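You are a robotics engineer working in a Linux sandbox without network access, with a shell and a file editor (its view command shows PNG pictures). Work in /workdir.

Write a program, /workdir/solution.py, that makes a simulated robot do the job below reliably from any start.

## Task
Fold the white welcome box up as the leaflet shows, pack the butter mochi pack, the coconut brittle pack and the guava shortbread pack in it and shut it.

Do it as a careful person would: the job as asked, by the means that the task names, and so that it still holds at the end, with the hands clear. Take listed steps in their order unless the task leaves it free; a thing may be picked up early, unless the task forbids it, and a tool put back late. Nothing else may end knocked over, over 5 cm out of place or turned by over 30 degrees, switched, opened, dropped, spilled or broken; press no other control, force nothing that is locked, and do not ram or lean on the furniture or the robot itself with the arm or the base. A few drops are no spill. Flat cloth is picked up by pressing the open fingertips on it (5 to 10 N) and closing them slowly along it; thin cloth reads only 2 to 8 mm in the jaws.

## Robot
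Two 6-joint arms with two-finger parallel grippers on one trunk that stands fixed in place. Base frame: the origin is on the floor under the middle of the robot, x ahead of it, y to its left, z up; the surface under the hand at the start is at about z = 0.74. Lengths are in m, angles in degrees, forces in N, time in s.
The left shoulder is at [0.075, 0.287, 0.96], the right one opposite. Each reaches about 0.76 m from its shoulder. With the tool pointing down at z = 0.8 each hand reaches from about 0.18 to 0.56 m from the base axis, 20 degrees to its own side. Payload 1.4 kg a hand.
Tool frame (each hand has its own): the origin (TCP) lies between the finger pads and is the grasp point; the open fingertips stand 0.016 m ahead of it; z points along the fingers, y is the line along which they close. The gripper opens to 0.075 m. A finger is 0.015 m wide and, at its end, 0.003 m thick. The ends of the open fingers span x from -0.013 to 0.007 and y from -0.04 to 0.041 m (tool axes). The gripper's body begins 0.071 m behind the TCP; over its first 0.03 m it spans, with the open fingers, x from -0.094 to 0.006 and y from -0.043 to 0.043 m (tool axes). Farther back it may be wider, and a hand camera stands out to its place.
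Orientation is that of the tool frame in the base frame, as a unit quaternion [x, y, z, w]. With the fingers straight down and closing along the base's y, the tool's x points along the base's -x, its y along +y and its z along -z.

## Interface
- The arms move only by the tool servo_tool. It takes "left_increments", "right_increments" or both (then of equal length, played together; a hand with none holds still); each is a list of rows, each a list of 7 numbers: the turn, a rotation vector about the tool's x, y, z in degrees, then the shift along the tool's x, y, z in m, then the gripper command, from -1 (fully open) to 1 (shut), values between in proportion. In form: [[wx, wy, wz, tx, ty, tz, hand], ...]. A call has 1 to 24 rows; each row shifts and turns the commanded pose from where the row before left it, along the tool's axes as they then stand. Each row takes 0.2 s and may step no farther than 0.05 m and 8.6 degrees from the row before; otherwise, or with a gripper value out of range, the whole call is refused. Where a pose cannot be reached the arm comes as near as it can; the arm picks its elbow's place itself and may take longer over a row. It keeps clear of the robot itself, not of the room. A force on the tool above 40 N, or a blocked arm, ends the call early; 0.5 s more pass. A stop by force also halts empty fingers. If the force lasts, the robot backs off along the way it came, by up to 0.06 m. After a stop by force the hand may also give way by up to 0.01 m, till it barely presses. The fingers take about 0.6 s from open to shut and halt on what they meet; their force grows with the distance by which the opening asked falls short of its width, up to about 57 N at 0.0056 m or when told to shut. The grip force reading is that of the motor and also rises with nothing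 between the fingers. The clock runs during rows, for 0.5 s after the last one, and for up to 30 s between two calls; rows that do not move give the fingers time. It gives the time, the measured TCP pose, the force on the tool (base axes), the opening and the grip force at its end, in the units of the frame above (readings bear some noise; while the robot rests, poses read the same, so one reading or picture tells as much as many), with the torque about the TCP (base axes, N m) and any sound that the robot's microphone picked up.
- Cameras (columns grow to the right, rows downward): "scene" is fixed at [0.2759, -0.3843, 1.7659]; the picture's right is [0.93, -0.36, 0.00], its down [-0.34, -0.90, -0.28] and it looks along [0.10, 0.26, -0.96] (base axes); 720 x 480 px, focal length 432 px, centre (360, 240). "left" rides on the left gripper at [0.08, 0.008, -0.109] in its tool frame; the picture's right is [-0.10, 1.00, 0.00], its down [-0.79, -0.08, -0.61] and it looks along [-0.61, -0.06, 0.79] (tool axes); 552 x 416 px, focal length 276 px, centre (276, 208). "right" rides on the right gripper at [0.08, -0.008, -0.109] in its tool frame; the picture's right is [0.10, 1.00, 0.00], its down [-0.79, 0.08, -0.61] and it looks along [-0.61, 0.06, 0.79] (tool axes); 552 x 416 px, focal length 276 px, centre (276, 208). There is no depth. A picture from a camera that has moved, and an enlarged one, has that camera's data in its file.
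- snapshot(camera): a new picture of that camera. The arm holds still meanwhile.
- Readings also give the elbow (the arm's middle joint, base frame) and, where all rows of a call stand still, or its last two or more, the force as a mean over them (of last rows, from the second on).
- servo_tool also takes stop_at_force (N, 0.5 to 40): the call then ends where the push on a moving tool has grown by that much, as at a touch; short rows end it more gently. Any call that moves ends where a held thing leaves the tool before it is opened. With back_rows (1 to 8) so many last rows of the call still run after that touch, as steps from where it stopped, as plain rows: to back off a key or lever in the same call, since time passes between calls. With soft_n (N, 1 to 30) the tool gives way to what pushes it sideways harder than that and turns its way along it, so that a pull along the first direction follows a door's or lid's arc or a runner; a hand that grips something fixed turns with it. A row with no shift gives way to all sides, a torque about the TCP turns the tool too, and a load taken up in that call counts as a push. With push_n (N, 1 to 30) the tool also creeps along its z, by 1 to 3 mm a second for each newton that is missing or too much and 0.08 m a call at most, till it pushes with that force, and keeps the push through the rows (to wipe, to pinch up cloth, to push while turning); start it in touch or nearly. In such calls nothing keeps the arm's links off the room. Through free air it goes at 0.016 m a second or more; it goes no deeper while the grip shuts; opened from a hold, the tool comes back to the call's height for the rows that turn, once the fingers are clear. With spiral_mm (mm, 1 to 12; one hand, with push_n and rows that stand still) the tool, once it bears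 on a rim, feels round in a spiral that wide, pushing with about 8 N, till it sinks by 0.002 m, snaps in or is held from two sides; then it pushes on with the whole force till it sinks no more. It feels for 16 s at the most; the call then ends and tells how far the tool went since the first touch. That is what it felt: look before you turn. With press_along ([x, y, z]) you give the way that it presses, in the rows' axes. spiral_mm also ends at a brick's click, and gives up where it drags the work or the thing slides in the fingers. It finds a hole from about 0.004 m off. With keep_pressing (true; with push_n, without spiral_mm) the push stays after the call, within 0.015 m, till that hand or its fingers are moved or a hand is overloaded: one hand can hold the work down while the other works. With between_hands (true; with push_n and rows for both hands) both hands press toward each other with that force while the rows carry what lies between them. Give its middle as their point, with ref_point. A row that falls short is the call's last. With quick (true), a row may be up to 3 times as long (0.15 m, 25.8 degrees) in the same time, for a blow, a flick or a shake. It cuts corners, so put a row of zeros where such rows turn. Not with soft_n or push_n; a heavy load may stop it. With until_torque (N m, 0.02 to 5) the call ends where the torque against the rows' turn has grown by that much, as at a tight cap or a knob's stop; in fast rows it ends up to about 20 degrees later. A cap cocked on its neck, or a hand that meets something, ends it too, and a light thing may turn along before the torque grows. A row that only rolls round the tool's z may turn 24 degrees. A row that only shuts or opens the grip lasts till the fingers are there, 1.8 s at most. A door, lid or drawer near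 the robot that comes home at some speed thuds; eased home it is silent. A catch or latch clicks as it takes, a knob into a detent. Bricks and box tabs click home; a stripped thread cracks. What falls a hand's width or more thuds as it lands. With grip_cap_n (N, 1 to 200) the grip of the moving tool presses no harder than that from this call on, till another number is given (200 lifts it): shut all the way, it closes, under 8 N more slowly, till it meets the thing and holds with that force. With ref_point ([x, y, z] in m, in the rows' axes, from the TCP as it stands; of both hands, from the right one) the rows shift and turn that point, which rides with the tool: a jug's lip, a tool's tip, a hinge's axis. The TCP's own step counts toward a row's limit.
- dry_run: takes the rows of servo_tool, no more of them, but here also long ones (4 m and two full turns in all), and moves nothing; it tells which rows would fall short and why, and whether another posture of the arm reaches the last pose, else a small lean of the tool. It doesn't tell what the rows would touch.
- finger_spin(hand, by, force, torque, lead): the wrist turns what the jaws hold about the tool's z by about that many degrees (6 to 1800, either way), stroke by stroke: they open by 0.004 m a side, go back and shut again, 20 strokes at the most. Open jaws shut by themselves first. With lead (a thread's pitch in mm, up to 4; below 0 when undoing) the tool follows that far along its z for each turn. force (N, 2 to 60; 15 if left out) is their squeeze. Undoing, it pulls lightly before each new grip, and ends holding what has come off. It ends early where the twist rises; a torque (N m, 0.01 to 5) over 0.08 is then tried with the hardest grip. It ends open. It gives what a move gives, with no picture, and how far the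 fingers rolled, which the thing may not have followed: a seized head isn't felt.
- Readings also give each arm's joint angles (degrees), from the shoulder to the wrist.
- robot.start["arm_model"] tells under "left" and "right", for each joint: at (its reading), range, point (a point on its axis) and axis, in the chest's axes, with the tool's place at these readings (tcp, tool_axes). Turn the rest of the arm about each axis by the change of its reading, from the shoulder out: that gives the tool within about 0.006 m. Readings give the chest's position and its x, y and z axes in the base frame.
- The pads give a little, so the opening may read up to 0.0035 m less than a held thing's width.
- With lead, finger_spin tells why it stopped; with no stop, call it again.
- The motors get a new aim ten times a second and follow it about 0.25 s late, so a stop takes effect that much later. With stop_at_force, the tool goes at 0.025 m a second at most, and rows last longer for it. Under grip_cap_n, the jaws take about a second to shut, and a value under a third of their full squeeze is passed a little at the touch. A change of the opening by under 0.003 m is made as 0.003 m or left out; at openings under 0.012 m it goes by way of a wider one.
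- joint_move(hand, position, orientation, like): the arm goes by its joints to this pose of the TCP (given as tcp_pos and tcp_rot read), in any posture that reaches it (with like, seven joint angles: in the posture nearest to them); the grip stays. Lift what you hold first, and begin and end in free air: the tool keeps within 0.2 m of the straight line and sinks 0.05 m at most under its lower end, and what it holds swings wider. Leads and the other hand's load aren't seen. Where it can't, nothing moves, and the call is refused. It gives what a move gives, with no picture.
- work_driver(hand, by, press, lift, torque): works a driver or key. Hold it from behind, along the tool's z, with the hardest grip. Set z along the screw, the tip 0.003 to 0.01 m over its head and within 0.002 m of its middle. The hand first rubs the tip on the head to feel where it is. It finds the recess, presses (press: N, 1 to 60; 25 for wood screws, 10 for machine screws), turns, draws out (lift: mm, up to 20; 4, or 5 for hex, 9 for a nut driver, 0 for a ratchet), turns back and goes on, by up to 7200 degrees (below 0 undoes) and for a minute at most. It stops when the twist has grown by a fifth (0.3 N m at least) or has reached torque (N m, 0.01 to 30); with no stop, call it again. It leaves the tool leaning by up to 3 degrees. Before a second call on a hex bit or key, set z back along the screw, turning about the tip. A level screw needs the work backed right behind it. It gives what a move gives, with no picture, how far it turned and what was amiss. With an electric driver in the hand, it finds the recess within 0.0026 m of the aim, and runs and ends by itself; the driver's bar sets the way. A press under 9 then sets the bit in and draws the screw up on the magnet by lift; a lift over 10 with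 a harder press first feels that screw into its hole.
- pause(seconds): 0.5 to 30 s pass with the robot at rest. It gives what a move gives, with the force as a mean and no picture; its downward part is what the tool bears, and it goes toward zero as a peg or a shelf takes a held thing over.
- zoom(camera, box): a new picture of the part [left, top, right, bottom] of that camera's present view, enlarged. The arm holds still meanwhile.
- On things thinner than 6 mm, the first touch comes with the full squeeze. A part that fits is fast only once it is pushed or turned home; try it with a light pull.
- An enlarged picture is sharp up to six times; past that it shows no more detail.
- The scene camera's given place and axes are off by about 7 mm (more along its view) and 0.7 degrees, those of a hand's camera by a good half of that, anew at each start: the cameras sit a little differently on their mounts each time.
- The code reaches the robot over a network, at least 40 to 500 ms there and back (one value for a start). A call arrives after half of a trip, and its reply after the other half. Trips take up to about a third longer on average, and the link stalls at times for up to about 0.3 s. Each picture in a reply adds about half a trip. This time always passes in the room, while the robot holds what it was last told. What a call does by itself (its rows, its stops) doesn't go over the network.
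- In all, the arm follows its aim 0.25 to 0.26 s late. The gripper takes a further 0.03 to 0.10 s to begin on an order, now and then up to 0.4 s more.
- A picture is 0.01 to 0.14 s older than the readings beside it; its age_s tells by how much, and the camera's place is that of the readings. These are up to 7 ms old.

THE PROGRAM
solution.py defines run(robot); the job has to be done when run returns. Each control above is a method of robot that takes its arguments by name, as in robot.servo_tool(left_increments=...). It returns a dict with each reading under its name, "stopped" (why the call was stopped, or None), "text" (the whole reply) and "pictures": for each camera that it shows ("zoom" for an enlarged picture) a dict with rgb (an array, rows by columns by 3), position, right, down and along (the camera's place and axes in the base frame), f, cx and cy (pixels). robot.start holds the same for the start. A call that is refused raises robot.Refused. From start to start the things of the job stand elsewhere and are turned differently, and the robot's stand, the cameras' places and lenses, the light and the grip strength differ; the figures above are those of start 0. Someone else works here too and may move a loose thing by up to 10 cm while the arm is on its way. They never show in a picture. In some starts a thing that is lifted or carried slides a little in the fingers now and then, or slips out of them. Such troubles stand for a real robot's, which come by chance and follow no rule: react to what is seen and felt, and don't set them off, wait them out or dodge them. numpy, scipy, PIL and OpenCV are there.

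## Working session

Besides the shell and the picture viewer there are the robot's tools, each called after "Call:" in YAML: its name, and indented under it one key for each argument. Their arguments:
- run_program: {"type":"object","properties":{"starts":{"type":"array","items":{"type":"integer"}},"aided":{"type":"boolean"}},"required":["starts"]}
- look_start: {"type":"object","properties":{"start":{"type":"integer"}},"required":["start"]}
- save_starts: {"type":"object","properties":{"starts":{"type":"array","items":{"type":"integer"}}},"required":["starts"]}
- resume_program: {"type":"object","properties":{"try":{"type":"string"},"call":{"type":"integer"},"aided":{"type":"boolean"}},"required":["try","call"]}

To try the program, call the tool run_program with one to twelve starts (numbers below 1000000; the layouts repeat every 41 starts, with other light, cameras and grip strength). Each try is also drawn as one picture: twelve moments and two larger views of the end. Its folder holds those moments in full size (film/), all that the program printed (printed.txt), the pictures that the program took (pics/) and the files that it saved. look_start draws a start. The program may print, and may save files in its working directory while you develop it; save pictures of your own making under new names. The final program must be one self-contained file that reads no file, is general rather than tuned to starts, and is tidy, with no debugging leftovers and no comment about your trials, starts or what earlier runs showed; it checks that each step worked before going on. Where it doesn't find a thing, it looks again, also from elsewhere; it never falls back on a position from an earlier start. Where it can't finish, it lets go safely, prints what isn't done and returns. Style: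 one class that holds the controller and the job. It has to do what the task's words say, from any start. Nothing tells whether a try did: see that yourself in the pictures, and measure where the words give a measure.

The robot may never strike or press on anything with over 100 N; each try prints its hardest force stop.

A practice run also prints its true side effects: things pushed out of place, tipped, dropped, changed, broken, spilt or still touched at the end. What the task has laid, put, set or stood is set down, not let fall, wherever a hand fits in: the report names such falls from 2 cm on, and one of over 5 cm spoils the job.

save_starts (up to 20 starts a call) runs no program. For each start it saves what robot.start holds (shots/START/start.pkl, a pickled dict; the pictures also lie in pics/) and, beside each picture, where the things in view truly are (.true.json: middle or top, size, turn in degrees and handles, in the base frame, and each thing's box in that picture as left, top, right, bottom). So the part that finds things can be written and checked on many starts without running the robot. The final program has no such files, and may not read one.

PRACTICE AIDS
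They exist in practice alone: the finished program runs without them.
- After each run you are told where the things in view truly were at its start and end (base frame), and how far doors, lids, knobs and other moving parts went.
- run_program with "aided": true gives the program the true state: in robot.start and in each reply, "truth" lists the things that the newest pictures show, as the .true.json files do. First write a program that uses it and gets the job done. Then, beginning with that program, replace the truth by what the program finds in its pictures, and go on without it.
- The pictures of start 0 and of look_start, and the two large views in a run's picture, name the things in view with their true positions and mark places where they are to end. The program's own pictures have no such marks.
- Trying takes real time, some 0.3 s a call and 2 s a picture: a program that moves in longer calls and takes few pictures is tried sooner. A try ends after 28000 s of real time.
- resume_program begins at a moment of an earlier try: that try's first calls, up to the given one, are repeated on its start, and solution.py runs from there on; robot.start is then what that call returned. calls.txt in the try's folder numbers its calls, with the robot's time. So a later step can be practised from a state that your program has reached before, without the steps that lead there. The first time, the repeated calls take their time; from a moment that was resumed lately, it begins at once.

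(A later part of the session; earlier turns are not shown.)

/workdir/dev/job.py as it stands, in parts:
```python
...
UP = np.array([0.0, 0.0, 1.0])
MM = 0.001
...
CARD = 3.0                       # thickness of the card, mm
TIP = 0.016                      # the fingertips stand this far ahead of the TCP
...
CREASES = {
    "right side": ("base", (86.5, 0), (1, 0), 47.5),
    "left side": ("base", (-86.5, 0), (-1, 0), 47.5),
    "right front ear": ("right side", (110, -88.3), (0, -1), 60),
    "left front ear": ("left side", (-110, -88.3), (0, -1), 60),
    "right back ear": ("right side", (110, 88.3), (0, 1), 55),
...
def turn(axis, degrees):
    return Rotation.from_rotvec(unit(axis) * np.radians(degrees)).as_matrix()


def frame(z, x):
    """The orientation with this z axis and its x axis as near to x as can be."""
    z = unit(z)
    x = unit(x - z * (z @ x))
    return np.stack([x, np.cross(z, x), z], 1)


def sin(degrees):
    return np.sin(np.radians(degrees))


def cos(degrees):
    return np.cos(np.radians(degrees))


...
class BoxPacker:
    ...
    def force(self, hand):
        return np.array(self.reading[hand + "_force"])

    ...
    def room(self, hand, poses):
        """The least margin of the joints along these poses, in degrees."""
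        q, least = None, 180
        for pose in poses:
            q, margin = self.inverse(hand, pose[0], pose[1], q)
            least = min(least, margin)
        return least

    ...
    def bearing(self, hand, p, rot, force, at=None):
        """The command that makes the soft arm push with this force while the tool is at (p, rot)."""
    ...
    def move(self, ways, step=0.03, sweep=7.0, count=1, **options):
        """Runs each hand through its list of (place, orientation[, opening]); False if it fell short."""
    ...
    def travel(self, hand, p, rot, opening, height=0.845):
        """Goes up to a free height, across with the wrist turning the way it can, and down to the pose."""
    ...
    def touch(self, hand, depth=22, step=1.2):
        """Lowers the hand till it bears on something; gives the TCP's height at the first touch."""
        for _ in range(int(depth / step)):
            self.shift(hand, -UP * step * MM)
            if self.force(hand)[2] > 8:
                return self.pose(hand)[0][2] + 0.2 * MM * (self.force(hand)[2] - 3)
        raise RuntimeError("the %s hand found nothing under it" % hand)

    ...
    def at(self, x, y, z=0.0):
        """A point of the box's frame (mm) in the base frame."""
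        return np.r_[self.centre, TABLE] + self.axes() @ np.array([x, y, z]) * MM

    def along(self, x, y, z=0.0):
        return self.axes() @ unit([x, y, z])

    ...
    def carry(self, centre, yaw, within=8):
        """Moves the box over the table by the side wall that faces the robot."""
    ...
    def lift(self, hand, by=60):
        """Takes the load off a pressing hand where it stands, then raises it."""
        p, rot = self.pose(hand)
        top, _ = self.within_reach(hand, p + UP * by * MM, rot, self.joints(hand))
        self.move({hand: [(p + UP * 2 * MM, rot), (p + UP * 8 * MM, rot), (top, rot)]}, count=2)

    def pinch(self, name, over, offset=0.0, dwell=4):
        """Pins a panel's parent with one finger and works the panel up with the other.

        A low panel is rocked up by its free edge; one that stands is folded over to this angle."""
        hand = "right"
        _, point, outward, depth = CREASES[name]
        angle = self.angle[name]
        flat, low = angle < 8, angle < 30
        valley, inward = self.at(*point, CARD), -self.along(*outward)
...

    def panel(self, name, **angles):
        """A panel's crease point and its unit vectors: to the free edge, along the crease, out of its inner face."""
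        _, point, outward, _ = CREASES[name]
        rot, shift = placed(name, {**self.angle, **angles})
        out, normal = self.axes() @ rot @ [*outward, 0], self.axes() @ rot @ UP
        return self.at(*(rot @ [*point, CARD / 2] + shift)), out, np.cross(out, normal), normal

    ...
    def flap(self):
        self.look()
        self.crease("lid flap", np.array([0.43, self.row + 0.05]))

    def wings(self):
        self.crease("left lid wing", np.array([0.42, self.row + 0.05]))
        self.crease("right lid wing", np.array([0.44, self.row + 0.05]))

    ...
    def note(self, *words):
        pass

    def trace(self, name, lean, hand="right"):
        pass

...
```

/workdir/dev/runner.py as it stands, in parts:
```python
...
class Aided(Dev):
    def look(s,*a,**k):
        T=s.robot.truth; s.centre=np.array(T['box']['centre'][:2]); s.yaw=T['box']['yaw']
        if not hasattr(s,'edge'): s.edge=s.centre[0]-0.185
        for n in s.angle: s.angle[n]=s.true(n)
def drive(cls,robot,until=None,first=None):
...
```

Call:
resume_program:
  try: "058_start5"
  call: 463
  aided: true

```text
start 5: the program ran to its end; ended at 906 s after 258 calls; force stops 0; side effects: none; picture: runs/070_start5/film.png
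truly, at the start (base frame, m): white welcome box middle [0.519, -0.19, 0.741], turned 170.0 degrees; butter mochi pack middle [0.431, 0.134, 0.751], turned 91.0 degrees; white welcome box inside top [0.519, -0.191, 0.743], turned 170.0 degrees; coconut brittle pack middle [0.577, 0.183, 0.749], turned -99.0 degrees; guava shortbread pack middle [0.583, 0.083, 0.75], turned -98.0 degrees; white welcome box right side middle [0.41, -0.171, 0.741], turned to 0.0 degrees (shut 90.0, open 0.0); white welcome box right front ear middle [0.43, -0.056, 0.741], turned to -0.0 degrees (shut 90.0, open 0.0); white welcome box inner wall middle [0.547, -0.022, 0.741], turned to 0.0 degrees (shut 90.0, open 0.0); white welcome box right back ear middle [0.391, -0.285, 0.741], turned to 0.0 degrees (shut 90.0, open 0.0); white welcome box wall top middle [0.543, -0.049, 0.741], turned to -0.0 degrees (shut 90.0, open 0.0); white welcome box front wall middle [0.538, -0.076, 0.741], turned to -0.0 degrees (shut 90.0, open 0.0); white welcome box back wall middle [0.5, -0.304, 0.741], turned to -0.0 degrees (shut 90.0, open 0.0); white welcome box right lid wing middle [0.382, -0.399, 0.741], turned to 0.0 degrees (shut 90.0, open 0.0); white welcome box left front ear middle [0.648, -0.092, 0.741], turned to -0.0 degrees (shut 90.0, open 0.0)
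truly, at the end (base frame, m): white welcome box middle [0.435, -0.134, 0.742], turned -176.0 degrees; butter mochi pack middle [0.431, 0.134, 0.751], turned 91.0 degrees; white welcome box inside top [0.435, -0.136, 0.743], turned -176.0 degrees; coconut brittle pack middle [0.577, 0.183, 0.749], turned -99.0 degrees; guava shortbread pack middle [0.583, 0.083, 0.75], turned -98.0 degrees; white welcome box left lid wing middle [0.553, -0.355, 0.743], turned to 5.4 degrees (shut 90.0, open 0.0); white welcome box lid middle [0.452, -0.36, 0.741], turned to 0.0 degrees (shut 90.0, open 0.0); white welcome box left back ear middle [0.501, -0.219, 0.766], turned to 87.5 degrees (shut 90.0, open 0.0); white welcome box lid flap middle [0.461, -0.465, 0.742], turned to 0.1 degrees (shut 90.0, open 0.0); white welcome box back wall middle [0.444, -0.25, 0.742], turned to -0.1 degrees (shut 90.0, open 0.0); bamboo torch leaflet middle [0.806, -0.396, 0.873], turned 90.0 degrees; white welcome box left side middle [0.521, -0.127, 0.766], turned to 89.9 degrees (shut 90.0, open 0.0); white welcome box right lid wing middle [0.352, -0.371, 0.742], turned to 0.8 degrees (shut 90.0, open 0.0); white welcome box right back ear middle [0.382, -0.23, 0.766], turned to 83.8 degrees (shut 90.0, open 0.0); red syrup bottle middle [0.61, -0.615, 0.803], turned -94.0 degrees; white welcome box right side middle [0.348, -0.141, 0.766], turned to 89.7 degrees (shut 90.0, open 0.0)
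truly, parts that move: white welcome box right side turns from 90 (shut) to 0 (open) degrees: 0 at the start, 0 to 89.7 on the way, 89.7 at the end; white welcome box right front ear turns from 90 (shut) to 0 (open) degrees: -0 at the start, -0 to -0 on the way, -0 at the end; white welcome box inner wall turns from 90 (shut) to 0 (open) degrees: 0 at the start, 0 to 85.2 on the way, 85.2 at the end; white welcome box right back ear turns from 90 (shut) to 0 (open) degrees: 0 at the start, 0 to 83.8 on the way, 83.8 at the end; white welcome box wall top turns from 90 (shut) to 0 (open) degrees: -0 at the start, -0 to 93.9 on the way, 93.9 at the end; white welcome box front wall turns from 90 (shut) to 0 (open) degrees: -0 at the start, -0 to 89.4 on the way, 89.4 at the end; white welcome box back wall turns from 90 (shut) to 0 (open) degrees: -0 at the start, -0.1 to -0 on the way, -0.1 at the end; white welcome box right lid wing turns from 90 (shut) to 0 (open) degrees: 0 at the start, 0 to 0.8 on the way, 0.8 at the end
left  1 p 0 y 0 o 0 q 15 s 3.6 lev-2.0 w62:2,8,14,19+ r3 <-5,51,-2>
left  1 p 0 y 0 o -1.5 q 15 s 4 lev-2.3 w56:6,10,16,20+ r4 <4,0,1>
left  1 p 0 y 0 o 0 q 9 s 3.6 lev-1.8 w60:6,12,14,20+ r4 
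left  1 p 0 y 0 o 0 q 15 s 11 lev-1.7 w60:6,21+ r4 <3,0,0>
left  1 p 7 y 7 o 0 q 15 s 3.6 lev-0.7 w61:7,12,18,19+ r5 
 >>703 right : row 2 (row 2: the arm can't take that pose from this posture; short by 0.008 m and 0.0 degre
FAIL the right hand found nothing under it
 [721] t906 [0.435, -0.134] -176.0  fw=89 iw=85 lbe=88 lfe=90 llw=5 ls=90 rbe=84 rfe=90 rs=90 wt=94
```

```bash
cd /workdir; python3 - <<'E'
s=open('dev/job.py').read()
a=s.index('    def pinch(self'); b=s.index('    def panel(self, name')
new='''    def pinch(self, name, over, dwell, offset=0.0):
        """Pins a panel's parent with one finger and works the panel up with the other.

        A low panel is rocked up by its free edge; one that stands is folded over and held there."""
        hand = "right"
        _, point, outward, depth = CREASES[name]
        angle = self.angle[name]
        flat, low = angle < 8, angle < 36
        valley, inward = self.at(*point, CARD), -self.along(*outward)
        axis = np.cross(UP, inward)
        inset = min(75 - depth * max(cos(angle), 0) - 8, depth + 8)
        tips = [(0.66 * depth * cos(a) + inset, 0.66 * depth * sin(a) - CARD) for a in np.linspace(22, over, 9)]
        steepest = 32 if inward[0] > 0.7 else 44
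        path = [(np.clip(np.degrees(np.arctan2(z, x)), 0, steepest), x) for x, z in tips]
        path = [(lean, x / cos(lean)) for lean, x in path]
        lean_to = 20 if low else max(lean for lean, _ in path)

        def pose(lean, width, pivot, upright):
            rot = turn(axis, lean) @ upright
            middle = pivot - turn(axis, lean) @ inward * width / 2 * MM
            corner = 0.007 if upright[2, 0] < -0.1 else -0.008 if upright[2, 0] > 0.1 else 0.0
            return middle - rot @ [corner, 0, TIP], rot

        pivot = valley + inward * inset * MM
        choices = []
        for pitch in (0, 8, -8) if flat else (0, 12, -12, 24, -24):
            for side in (1, -1):
                upright = turn(inward, pitch) @ frame(-UP, side * axis)
                point = pivot + side * axis * offset * MM
                poses = [pose(-8 if flat else 0, 75, point + UP * 15 * MM, upright), pose(lean_to, depth, point, upright)]
                choices.append((min(self.room(hand, poses), 4) - abs(pitch) / 20 + 0.01 * self.room(hand, poses[:1]), len(choices), point, upright))
        score, _, pivot, upright = max(choices)
        level = 0.0
        if flat:
            heights = []
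            for lean in (-8, 5):
                p, rot = pose(lean, 75, pivot, upright)
                above = UP * (4 - min(0, 75 * sin(lean) + CARD)) * MM
                if heights:
                    self.move({hand: [(self.command[hand][0] + UP * 8 * MM, rot), (p + above, rot)]})
                else:
                    self.travel(hand, p + above, rot, 75)
                heights.append(self.touch(hand) - p[2])
            level = np.clip(-8 + np.degrees((heights[0] - heights[1]) / (75 * MM)), -8, 4)
            pivot = pivot + UP * heights[1]
            self.note(name, "level at %.1f, height %.1f, score %.1f" % (level, heights[1] / MM, score))
        else:
            p, rot = pose(level, 75, pivot, upright)
            self.travel(hand, p + UP * 5 * MM, rot, 75)
            pivot = pivot + UP * (self.touch(hand) - p[2])
        load, sink = 26 if low else 23, 0.0

        def press(lean, width, short=0.0, **options):
            """Leans the tool about its pinned finger, with the jaws told to close a little past this width."""
            nonlocal sink
            p, rot = pose(lean, width, pivot - UP * sink, upright)
            push = load * (0.2 * inward * (lean > level + 1) - UP)
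            self.move({hand: [(*self.bearing(hand, p, rot, push, pivot), width - short)]}, **options)
            sink = np.clip(sink + 0.1 * MM * (load - self.force(hand)[2]), -3 * MM, 5 * MM)
            self.trace(name, lean)

        def rock(start, leans, edge):
            """Takes the free edge, so high over the fingertip, and rocks it up; gives how high it got, 0 if it slipped."""
            press(start, 75, grip_cap_n=200)
            press(start, 75)
            for _ in range(6):
                before = self.width(hand)
                press(start, before - 1, 9, count=2, grip_cap_n=14)
                if before - self.width(hand) < 1:
                    break
            pinned = self.width(hand) - np.sqrt(depth ** 2 - edge ** 2)
            for lean in leans:
                rise = np.clip(edge + pinned * sin(lean), 0, 0.95 * depth)
                width = pinned * cos(lean) + np.sqrt(depth ** 2 - rise ** 2)
                press(start + lean, width, 6, sweep=4.5)
                if self.width(hand) < width - 4 and edge < 6:
                    lean = None
                    break
            else:
                self.wait(3)
            width = self.width(hand)
            self.move({hand: [(*self.command[hand], width + 4)]}, grip_cap_n=200)
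            press(start + (lean or 0), 75, step=0.003)
            return 0 if lean is None else lean + np.degrees(np.arcsin(rise / depth))

        if low:
            edge = depth * sin(angle)
            for attempt in range(8 if flat else 0):
                start = level + (0, 0, -0.8, 0.4)[attempt % 4]
                if attempt % 2 == 0:
                    rock(start, (3, 6.5), 0)
                elif rock(start, (3.5, 7, 11, 16, 21), 1):
                    edge = depth * sin(20)
                    break
            if edge > 5:
                rock(max(level, -2), (7, 13, 19), edge)
        else:
            press(level, 75)
            for step in path:
                press(*step, count=2, grip_cap_n=30)
            self.wait(dwell)
            self.trace(name, 99)
            for step in path[-2:2:-1] + [(path[3][0], 70)]:
                press(*step, grip_cap_n=200)
        self.lift(hand)
        self.trace(name, None)

    def wait(self, seconds):
        if seconds:
            self.reading = self.robot.pause(seconds=seconds)

    def crease(self, name, place, over, dwell, rest):
        """Folds a panel that lies on the table up and bends it over, so that it stays standing."""
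        for _ in range(7):
            self.carry(place, 180, 14)
            self.pinch(name, over, dwell)
            self.look()
            if self.angle[name] > rest:
                return
        raise RuntimeError("the %s would not fold up" % name)

'''
s=s[:a]+new+s[b:]
s=s.replace('self.crease("lid flap", np.array([0.43, self.row + 0.05]))','self.crease("lid flap", np.array([0.42, self.row + 0.05]), 98, 5, 58)')
s=s.replace('self.crease("left lid wing", np.array([0.42, self.row + 0.05]))','self.crease("left lid wing", np.array([0.41, self.row + 0.05]), 174, 0.5, 88)')
s=s.replace('self.crease("right lid wing", np.array([0.44, self.row + 0.05]))','self.crease("right lid wing", np.array([0.44, self.row + 0.05]), 174, 0.5, 88)')
open('dev/job.py','w').write(s)
E
cat > solution.py <<'E'
import sys; sys.path.insert(0,'/workdir/dev')
from job import *; from runner import *
class J(Aided,BoxPacker): pass
def run(robot): drive(J,robot,until='raise_lid')
E
```

```text
(no output)
```

Call:
resume_program:
  try: "058_start5"
  call: 463
  aided: true

```text
start 5: the program ran to its end; ended at 1635 s after 762 calls; force stops 1, the hardest at 44 N; side effects: wb box is still touched; wb box roll is still touched; picture: runs/071_start5/film.png
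truly, at the start (base frame, m): white welcome box middle [0.519, -0.19, 0.741], turned 170.0 degrees; butter mochi pack middle [0.431, 0.134, 0.751], turned 91.0 degrees; white welcome box inside top [0.519, -0.191, 0.743], turned 170.0 degrees; coconut brittle pack middle [0.577, 0.183, 0.749], turned -99.0 degrees; guava shortbread pack middle [0.583, 0.083, 0.75], turned -98.0 degrees; white welcome box right side middle [0.41, -0.171, 0.741], turned to 0.0 degrees (shut 90.0, open 0.0); white welcome box right front ear middle [0.43, -0.056, 0.741], turned to -0.0 degrees (shut 90.0, open 0.0); white welcome box inner wall middle [0.547, -0.022, 0.741], turned to 0.0 degrees (shut 90.0, open 0.0); white welcome box right back ear middle [0.391, -0.285, 0.741], turned to 0.0 degrees (shut 90.0, open 0.0); white welcome box wall top middle [0.543, -0.049, 0.741], turned to -0.0 degrees (shut 90.0, open 0.0); white welcome box front wall middle [0.538, -0.076, 0.741], turned to -0.0 degrees (shut 90.0, open 0.0); white welcome box back wall middle [0.5, -0.304, 0.741], turned to -0.0 degrees (shut 90.0, open 0.0); white welcome box right lid wing middle [0.382, -0.399, 0.741], turned to 0.0 degrees (shut 90.0, open 0.0); white welcome box left front ear middle [0.648, -0.092, 0.741], turned to -0.0 degrees (shut 90.0, open 0.0)
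truly, at the end (base frame, m): white welcome box middle [0.446, -0.126, 0.741], turned -174.0 degrees; butter mochi pack middle [0.431, 0.134, 0.751], turned 91.0 degrees; coconut brittle pack middle [0.577, 0.183, 0.749], turned -99.0 degrees; guava shortbread pack middle [0.583, 0.083, 0.75], turned -98.0 degrees; white welcome box inner wall middle [0.437, -0.042, 0.765], turned to 85.5 degrees (shut 90.0, open 0.0); white welcome box wall top middle [0.437, -0.038, 0.789], turned to 93.6 degrees (shut 90.0, open 0.0); white welcome box left side middle [0.532, -0.117, 0.766], turned to 89.8 degrees (shut 90.0, open 0.0); white welcome box right side middle [0.36, -0.136, 0.766], turned to 89.6 degrees (shut 90.0, open 0.0); white welcome box right lid wing middle [0.387, -0.351, 0.802], turned to 88.5 degrees (shut 90.0, open 0.0); white welcome box left back ear middle [0.515, -0.209, 0.766], turned to 88.0 degrees (shut 90.0, open 0.0); white welcome box right back ear middle [0.396, -0.223, 0.766], turned to 84.3 degrees (shut 90.0, open 0.0); white welcome box lid middle [0.47, -0.345, 0.783], turned to -1.6 degrees (shut 90.0, open 0.0); white welcome box back wall middle [0.458, -0.24, 0.749], turned to 19.0 degrees (shut 90.0, open 0.0); white welcome box lid flap middle [0.479, -0.43, 0.828], turned to 64.0 degrees (shut 90.0, open 0.0); white welcome box left lid wing middle [0.55, -0.333, 0.802], turned to 92.7 degrees (shut 90.0, open 0.0); white welcome box leaflet middle [0.804, 0.026, 0.873], turned -90.0 degrees
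truly, parts that move: white welcome box right side turns from 90 (shut) to 0 (open) degrees: 0 at the start, 0 to 89.7 on the way, 89.6 at the end; white welcome box right front ear turns from 90 (shut) to 0 (open) degrees: -0 at the start, -0 to -0 on the way, -0 at the end; white welcome box inner wall turns from 90 (shut) to 0 (open) degrees: 0 at the start, 0 to 85.5 on the way, 85.5 at the end; white welcome box right back ear turns from 90 (shut) to 0 (open) degrees: 0 at the start, 0 to 88.5 on the way, 84.3 at the end; white welcome box wall top turns from 90 (shut) to 0 (open) degrees: -0 at the start, -0 to 93.9 on the way, 93.6 at the end; white welcome box front wall turns from 90 (shut) to 0 (open) degrees: -0 at the start, -0 to 89.4 on the way, 89.4 at the end; white welcome box back wall turns from 90 (shut) to 0 (open) degrees: -0 at the start, -0.2 to 74.2 on the way, 19 at the end; white welcome box right lid wing turns from 90 (shut) to 0 (open) degrees: 0 at the start, 0 to 172 on the way, 88.5 at the end
2/F18 14:65/w57/F18 21:76/w53/F19 28:85/w46/F16 34:93/w39/F16<-2,2,-1> 39:102/w31/F14<-2,1,-1> 40:116/w22/F18 32:120/w15/F16 0:94/w12/F17 99:93/w11/F18 32:115/w15/F14 40:109/w23/F14<-2,0,0> 39:95/w31/F14 34:75/w39/F16 28:64/w46/F19 28:64/w69/F21 | rest 64 
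0:64/w75/F14 5:64/w71/F18 11:64/w68/F18 17:76/w63/F17 23:89/w56/F19 27:101/w50/F19 29:115/w40/F22 27:126/w33/F18 18:149/w24/F17 0:172/w22/F23 99:172/w22/F24 18:156/w25/F24 27:135/w32/F24 29:117/w40/F24 27:103/w49/F21 23:93/w56/F22 23:93/w69/F22 | rest 93 
   right lid wing level at -1.6, height -0.3, score 4.4
-1:1/w75/F17<33,2,2> -1:1/w75/F17 -1:1/w70/F21 -1:2/w70/F25 1:6/w69/F21 4:12/w69/F20 4:0/w74/F24 -1:0/w75/F24 -1:0/w75/F23 -1:0/w69/F24 -1:1/w69/F26 1:7/w69/F25 5:13/w69/F25 9:2/w62/F25 -1:2/w74/F26 -2:2/w74/F26 -2:2/w74/F26 -2:2/w69/F25<-2,0,0> -2:3/w68/F27 0:8/w68/F25 4:14/w68/F24 4:3/w74/F27 -1:3/w74/F26 -1:3/w74/F26 -1:3/w68/F26 -1:4/w68/F26 2:10/w68/F28 5:16/w68/F26 9:23/w67/F26 14:32/w66/F25 19:40/w63/F22 19:19/w74/F22 -1:19/w74/F28 -1:19/w74/F27 -1:19/w66/F26 -1:20/w66/F27 5:33/w64/F26 11:44/w62/F25 17:54/w55/F21 17:28/w74/F23 | rest 28 
0:28/w75/F18 0:28/w75/F21 0:29/w69/F21 0:30/w69/F21 7:46/w64/F21 13:60/w59/F19 19:74/w53/F22 19:40/w74/F23 | rest 40 
0:40/w75/F15 6:62/w61/F12 13:73/w58/F16 21:84/w54/F18 28:97/w46/F16 32:108/w40/F18 32:123/w29/F17 32:140/w20/F16 31:151/w15/F15  >>1164 stopped in row 3 (right hand): the force on the tool passed its limit at 44 N 
0:132/w13/F18 99:132/w13/F15 31:122/w15/F24<3,1,2> 32:116/w20/F24 32:103/w29/F24 32:88/w37/F24 28:79/w46/F25 28:79/w69/F27 | rest 79 
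0:79/w74/F27 5:79/w71/F26 11:79/w67/F24 17:84/w62/F22 23:96/w56/F24 27:110/w48/F22 29:122/w40/F24 27:134/w34/F24 18:158/w24/F23 0:172/w21/F30 99:172/w21/F28 18:162/w25/F22 27:143/w32/F23 29:125/w40/F22 27:112/w49/F22 23:100/w56/F22 23:95/w69/F22 | rest 95 
== wings [1196] t1589 [0.443, -0.125] -175.0  fw=89 iw=86 lbe=87 lfe=90 llw=93 ls=90 lf=64 rbe=84 rfe=90 rlw=95 rs=90 wt=94
 >>1198 right : row 7 (row 7: joint 4 at its end ; short by 0.003 m and 6.0 degrees)
   w 2.8
12,2 w89,93 f64 d4 F-5; 25,3 w90,93 f64 d3 F-5; 39,3 w90,93 f64 d0 F-4; 54,2 w90,93 f64 d1 F-4; 69,1 w90,93 f64 d1 F-2;  >>1220 right : row 2 (row 2: the arm would meet the other arm; short by 0.006 m and 1.0 degrees)
74,1 w90,93 f64 d27 F-1; 62,8 w89,93 f64 d4 F-2<2,-1,1>; 43,7 w88,93 f64 d4 F-2; == raise_lid [1225] t1634 [0.446, -0.126] -174.0  bw=19 fw=89 iw=86 lbe=88 lfe=90 llw=93 ls=90 l=-2 lf=64 rbe=84 rfe=90 rlw=88 rs=90 wt=94
```

```bash
cd /workdir; grep -o '| rest [0-9]*\|level at.*\|==.*\|>>.*' runs/071_start5/printed.txt | cut -c1-120; echo; sed -n 2,4p runs/071_start5/printed.txt | cut -c1-900; grep -n 'def raise_lid' dev/job.py; sed -n '/def raise_lid/,/def square_sides/p' dev/job.py
```

```text
level at -1.6, height -0.5, score 4.3
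| rest 27
| rest 40
| rest 64
== flap [621] t847 [0.423, -0.132] -177.0  fw=89 iw=85 lbe=87 lfe=90 ls=90 lf=64 rbe=84 rfe=90 rs=90 wt=94
level at -2.4, height -1.3, score 4.2
| rest 1
level at -1.9, height -1.7, score 4.2
| rest 1
level at -1.8, height -1.6, score 4.2
| rest 23
| rest 30
| rest 39
| rest 64
| rest 93
level at -1.6, height -0.3, score 4.4
| rest 28
| rest 40
>>1164 stopped in row 3 (right hand): the force on the tool passed its limit at 44 N 
| rest 79
| rest 95
== wings [1196] t1589 [0.443, -0.125] -175.0  fw=89 iw=86 lbe=87 lfe=90 llw=93 ls=90 lf=64 rbe=84 rfe=90 rlw=95 rs=90 wt
>>1198 right : row 7 (row 7: joint 4 at its end ; short by 0.003 m and 6.0 degrees)
>>1220 right : row 2 (row 2: the arm would meet the other arm; short by 0.006 m and 1.0 degrees)
== raise_lid [1225] t1634 [0.446, -0.126] -174.0  bw=19 fw=89 iw=86 lbe=88 lfe=90 llw=93 ls=90 l=-2 lf=64 rbe=84 rfe=90 

-1:0/w74/F22<-7,51,-2> -1:0/w74/F23 -1:0/w70/F23 -1:0/w70/F23 1:5/w70/F23 4:12/w70/F22 4:0/w73/F24 -1:0/w74/F25 -1:0/w74/F26 -1:0/w70/F25 -1:1/w70/F26 1:7/w70/F25 5:13/w70/F23 9:20/w69/F25 14:29/w68/F24 19:38/w62/F24 -1:14/w75/F25 -2:14/w75/F26 -2:14/w75/F26 -2:14/w66/F27 -2:16/w65/F26 -2:16/w65/F26 0:21/w64/F26 4:27/w64/F25 4:15/w74/F26 -1:15/w74/F27 -1:15/w74/F26 -1:16/w66/F26 -1:17/w65/F25 2:23/w64/F24 5:29/w63/F26 9:36/w62/F26 14:45/w59/F25 19:54/w57/F23 -1:24/w74/F28 -1:24/w74/F28 -1:24/w74/F27 -1:24/w65/F27 -1:26/w62/F26 -1:26/w62/F26 1:32/w60/F25 4:38/w60/F26 4:25/w74/F26 -1:25/w75/F28 -1:25/w75/F28 -1:25/w66/F26 -1:26/w62/F25 -1:27/w61/F26 1:34/w60/F27 5:40/w59/F26 9:48/w57/F23 14:56/w55/F23 -1:27/w75/F27 -2:27/w75/F27 -2:27/w75/F26 -2:27/w66/F25 -2:30/w60/F24 -2:31/w60/F25 0:37/w58/F26 4:47/w55/F26 -2:27/w75/F26 -1:27/w74/F26 -1:27/w74/F26 -1:27/w66/F26 -1:29/w60/F27 -1:30/w60/F
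0:27/w74/F20 0:27/w74/F22 0:27/w70/F22 0:28/w70/F23 7:49/w63/F22 13:61/w58/F23 19:75/w52/F22 19:40/w74/F22 | rest 40 
0:40/w74/F19 6:60/w63/F18 10:69/w59/F20 13:72/w59/F20 17:81/w56/F20 21:88/w52/F20 24:90/w52/F21 28:99/w47/F19 31:106/w43/F18 34:112/w40/F18 99:112/w40/F18 31:106/w43/F17 28:98/w47/F19 24:94/w50/F20 21:87/w53/F22 17:81/w55/F24 17:64/w69/F25 | rest 64 
652:    def raise_lid(self):
    def raise_lid(self):
        """Stands the back wall and the lid up by the near wing, which swivels between the fingers."""
        self.look()
        self.withdraw("right")
        self.hold("left", -20, -45)
        hand = "right"

        def pose(wall, opening):
            rot = turn(self.along(1, 0), np.interp(wall, (0, 85), (0, 55))) @ frame(-UP, self.along(0, 1))
            return self.lid_point(wall, 0, 82, 105, 28), rot, opening

        self.travel(hand, *pose(0, 36))
        self.jaws(hand, 0, count=5, grip_cap_n=14)
        self.note("w", self.width(hand))
        self.follow(hand, [pose(a, 0) for a in np.linspace(0, 85, 7)[1:]], "lid")
        self.follow(hand, [pose(a, 0) for a in (65, 45)], "lid")
        self.jaws(hand, 36, count=3, grip_cap_n=200)
        p, rot = self.command[hand]
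        self.move({hand: [(p - rot[:, 2] * 50 * MM, rot)]})
        self.look()

    def shut_lid(self):
        hand = "right"
        self.look()
        points = finger_points()

        def pose(wall, lid, clear=0.0):
            total = wall + lid
            rot = turn(self.along(1, 0), np.interp(total, (15, 50, 90, 180), (-50, -42, -18, 0))) @ frame(-UP, self.along(1, 0))
            s = np.interp(total, (15, 45, 90, 150), (150, 140, 125, 110))
            hinge = self.lid_point(wall, lid, 0, 0, 0)
            out, normal = unit(self.lid_point(wall, lid, 0, 1, 0) - hinge), unit(self.lid_point(wall, lid, 0, 0, 1) - hinge)
            rot = self.eased(hand, hinge + out * s * MM + UP * 0.03, rot)
            near = points @ rot.T
            near = near[near @ out < (174 - s) * MM + max(0, np.min(near @ out))]
            tip = hinge + out * s * MM - normal * ((CARD / 2 + clear) * MM + np.max(near @ normal))
            return tip - rot[:, 2] * TIP, rot

        wall, lid = self.angle["back wall"], self.angle["lid"]
        self.lift("left", 70)
        tip = self.at(0, -89, 52)
        rot = self.eased("left", tip + UP * 0.03, turn(self.along(1, 0), 48) @ frame(-UP, self.along(1, 0)))
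        self.travel("left", tip - rot[:, 2] * TIP + UP * 10 * MM, rot, 0)
        self.touch("left")
        self.move({"left": [self.bearing("left", self.pose("left")[0], rot, -14 * UP)]}, count=2)
        self.note(self.pose("left")[0] + rot[:, 2] * TIP - tip)
        self.robot.snapshot(camera="left")
        p, rot = pose(wall, lid, 10)
        self.travel(hand, p + self.along(0, 1) * 45 * MM, rot, 0, 0.90)
        self.move({hand: [(p, rot)]})
        self.follow(hand, [pose(wall + (90 - wall) * s, lid + (30 - lid) * s) for s in np.linspace(0, 1, 8)], "lid")
        self.state()
        self.follow(hand, [pose(90, a) for a in (38, 44, 50, 58, 66, 72, 77, 80, 83)], "lid")
        self.robot.snapshot(camera="left")
        self.follow(hand, [pose(90, a) for a in (86, 90)], "lid")
        for _ in range(6):
            self.shift(hand, -UP * 2 * MM)
            self.trace("lid", (np.zeros(3), 0))
            if self.force(hand)[2] > 14:
                break
        self.robot.snapshot(camera="left")
        self.robot.pause(seconds=8)
        p, rot = self.pose("left")
        self.move({"left": [(p + UP * 2 * MM, rot), (p - rot[:, 2] * 60 * MM, rot)]}, count=2)
        self.lift(hand, 20)
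        self.state()
        self.lift(hand, 110)
        self.state()
        self.robot.pause(seconds=10)
        self.robot.snapshot(camera="left")

    def square_sides(self):
```

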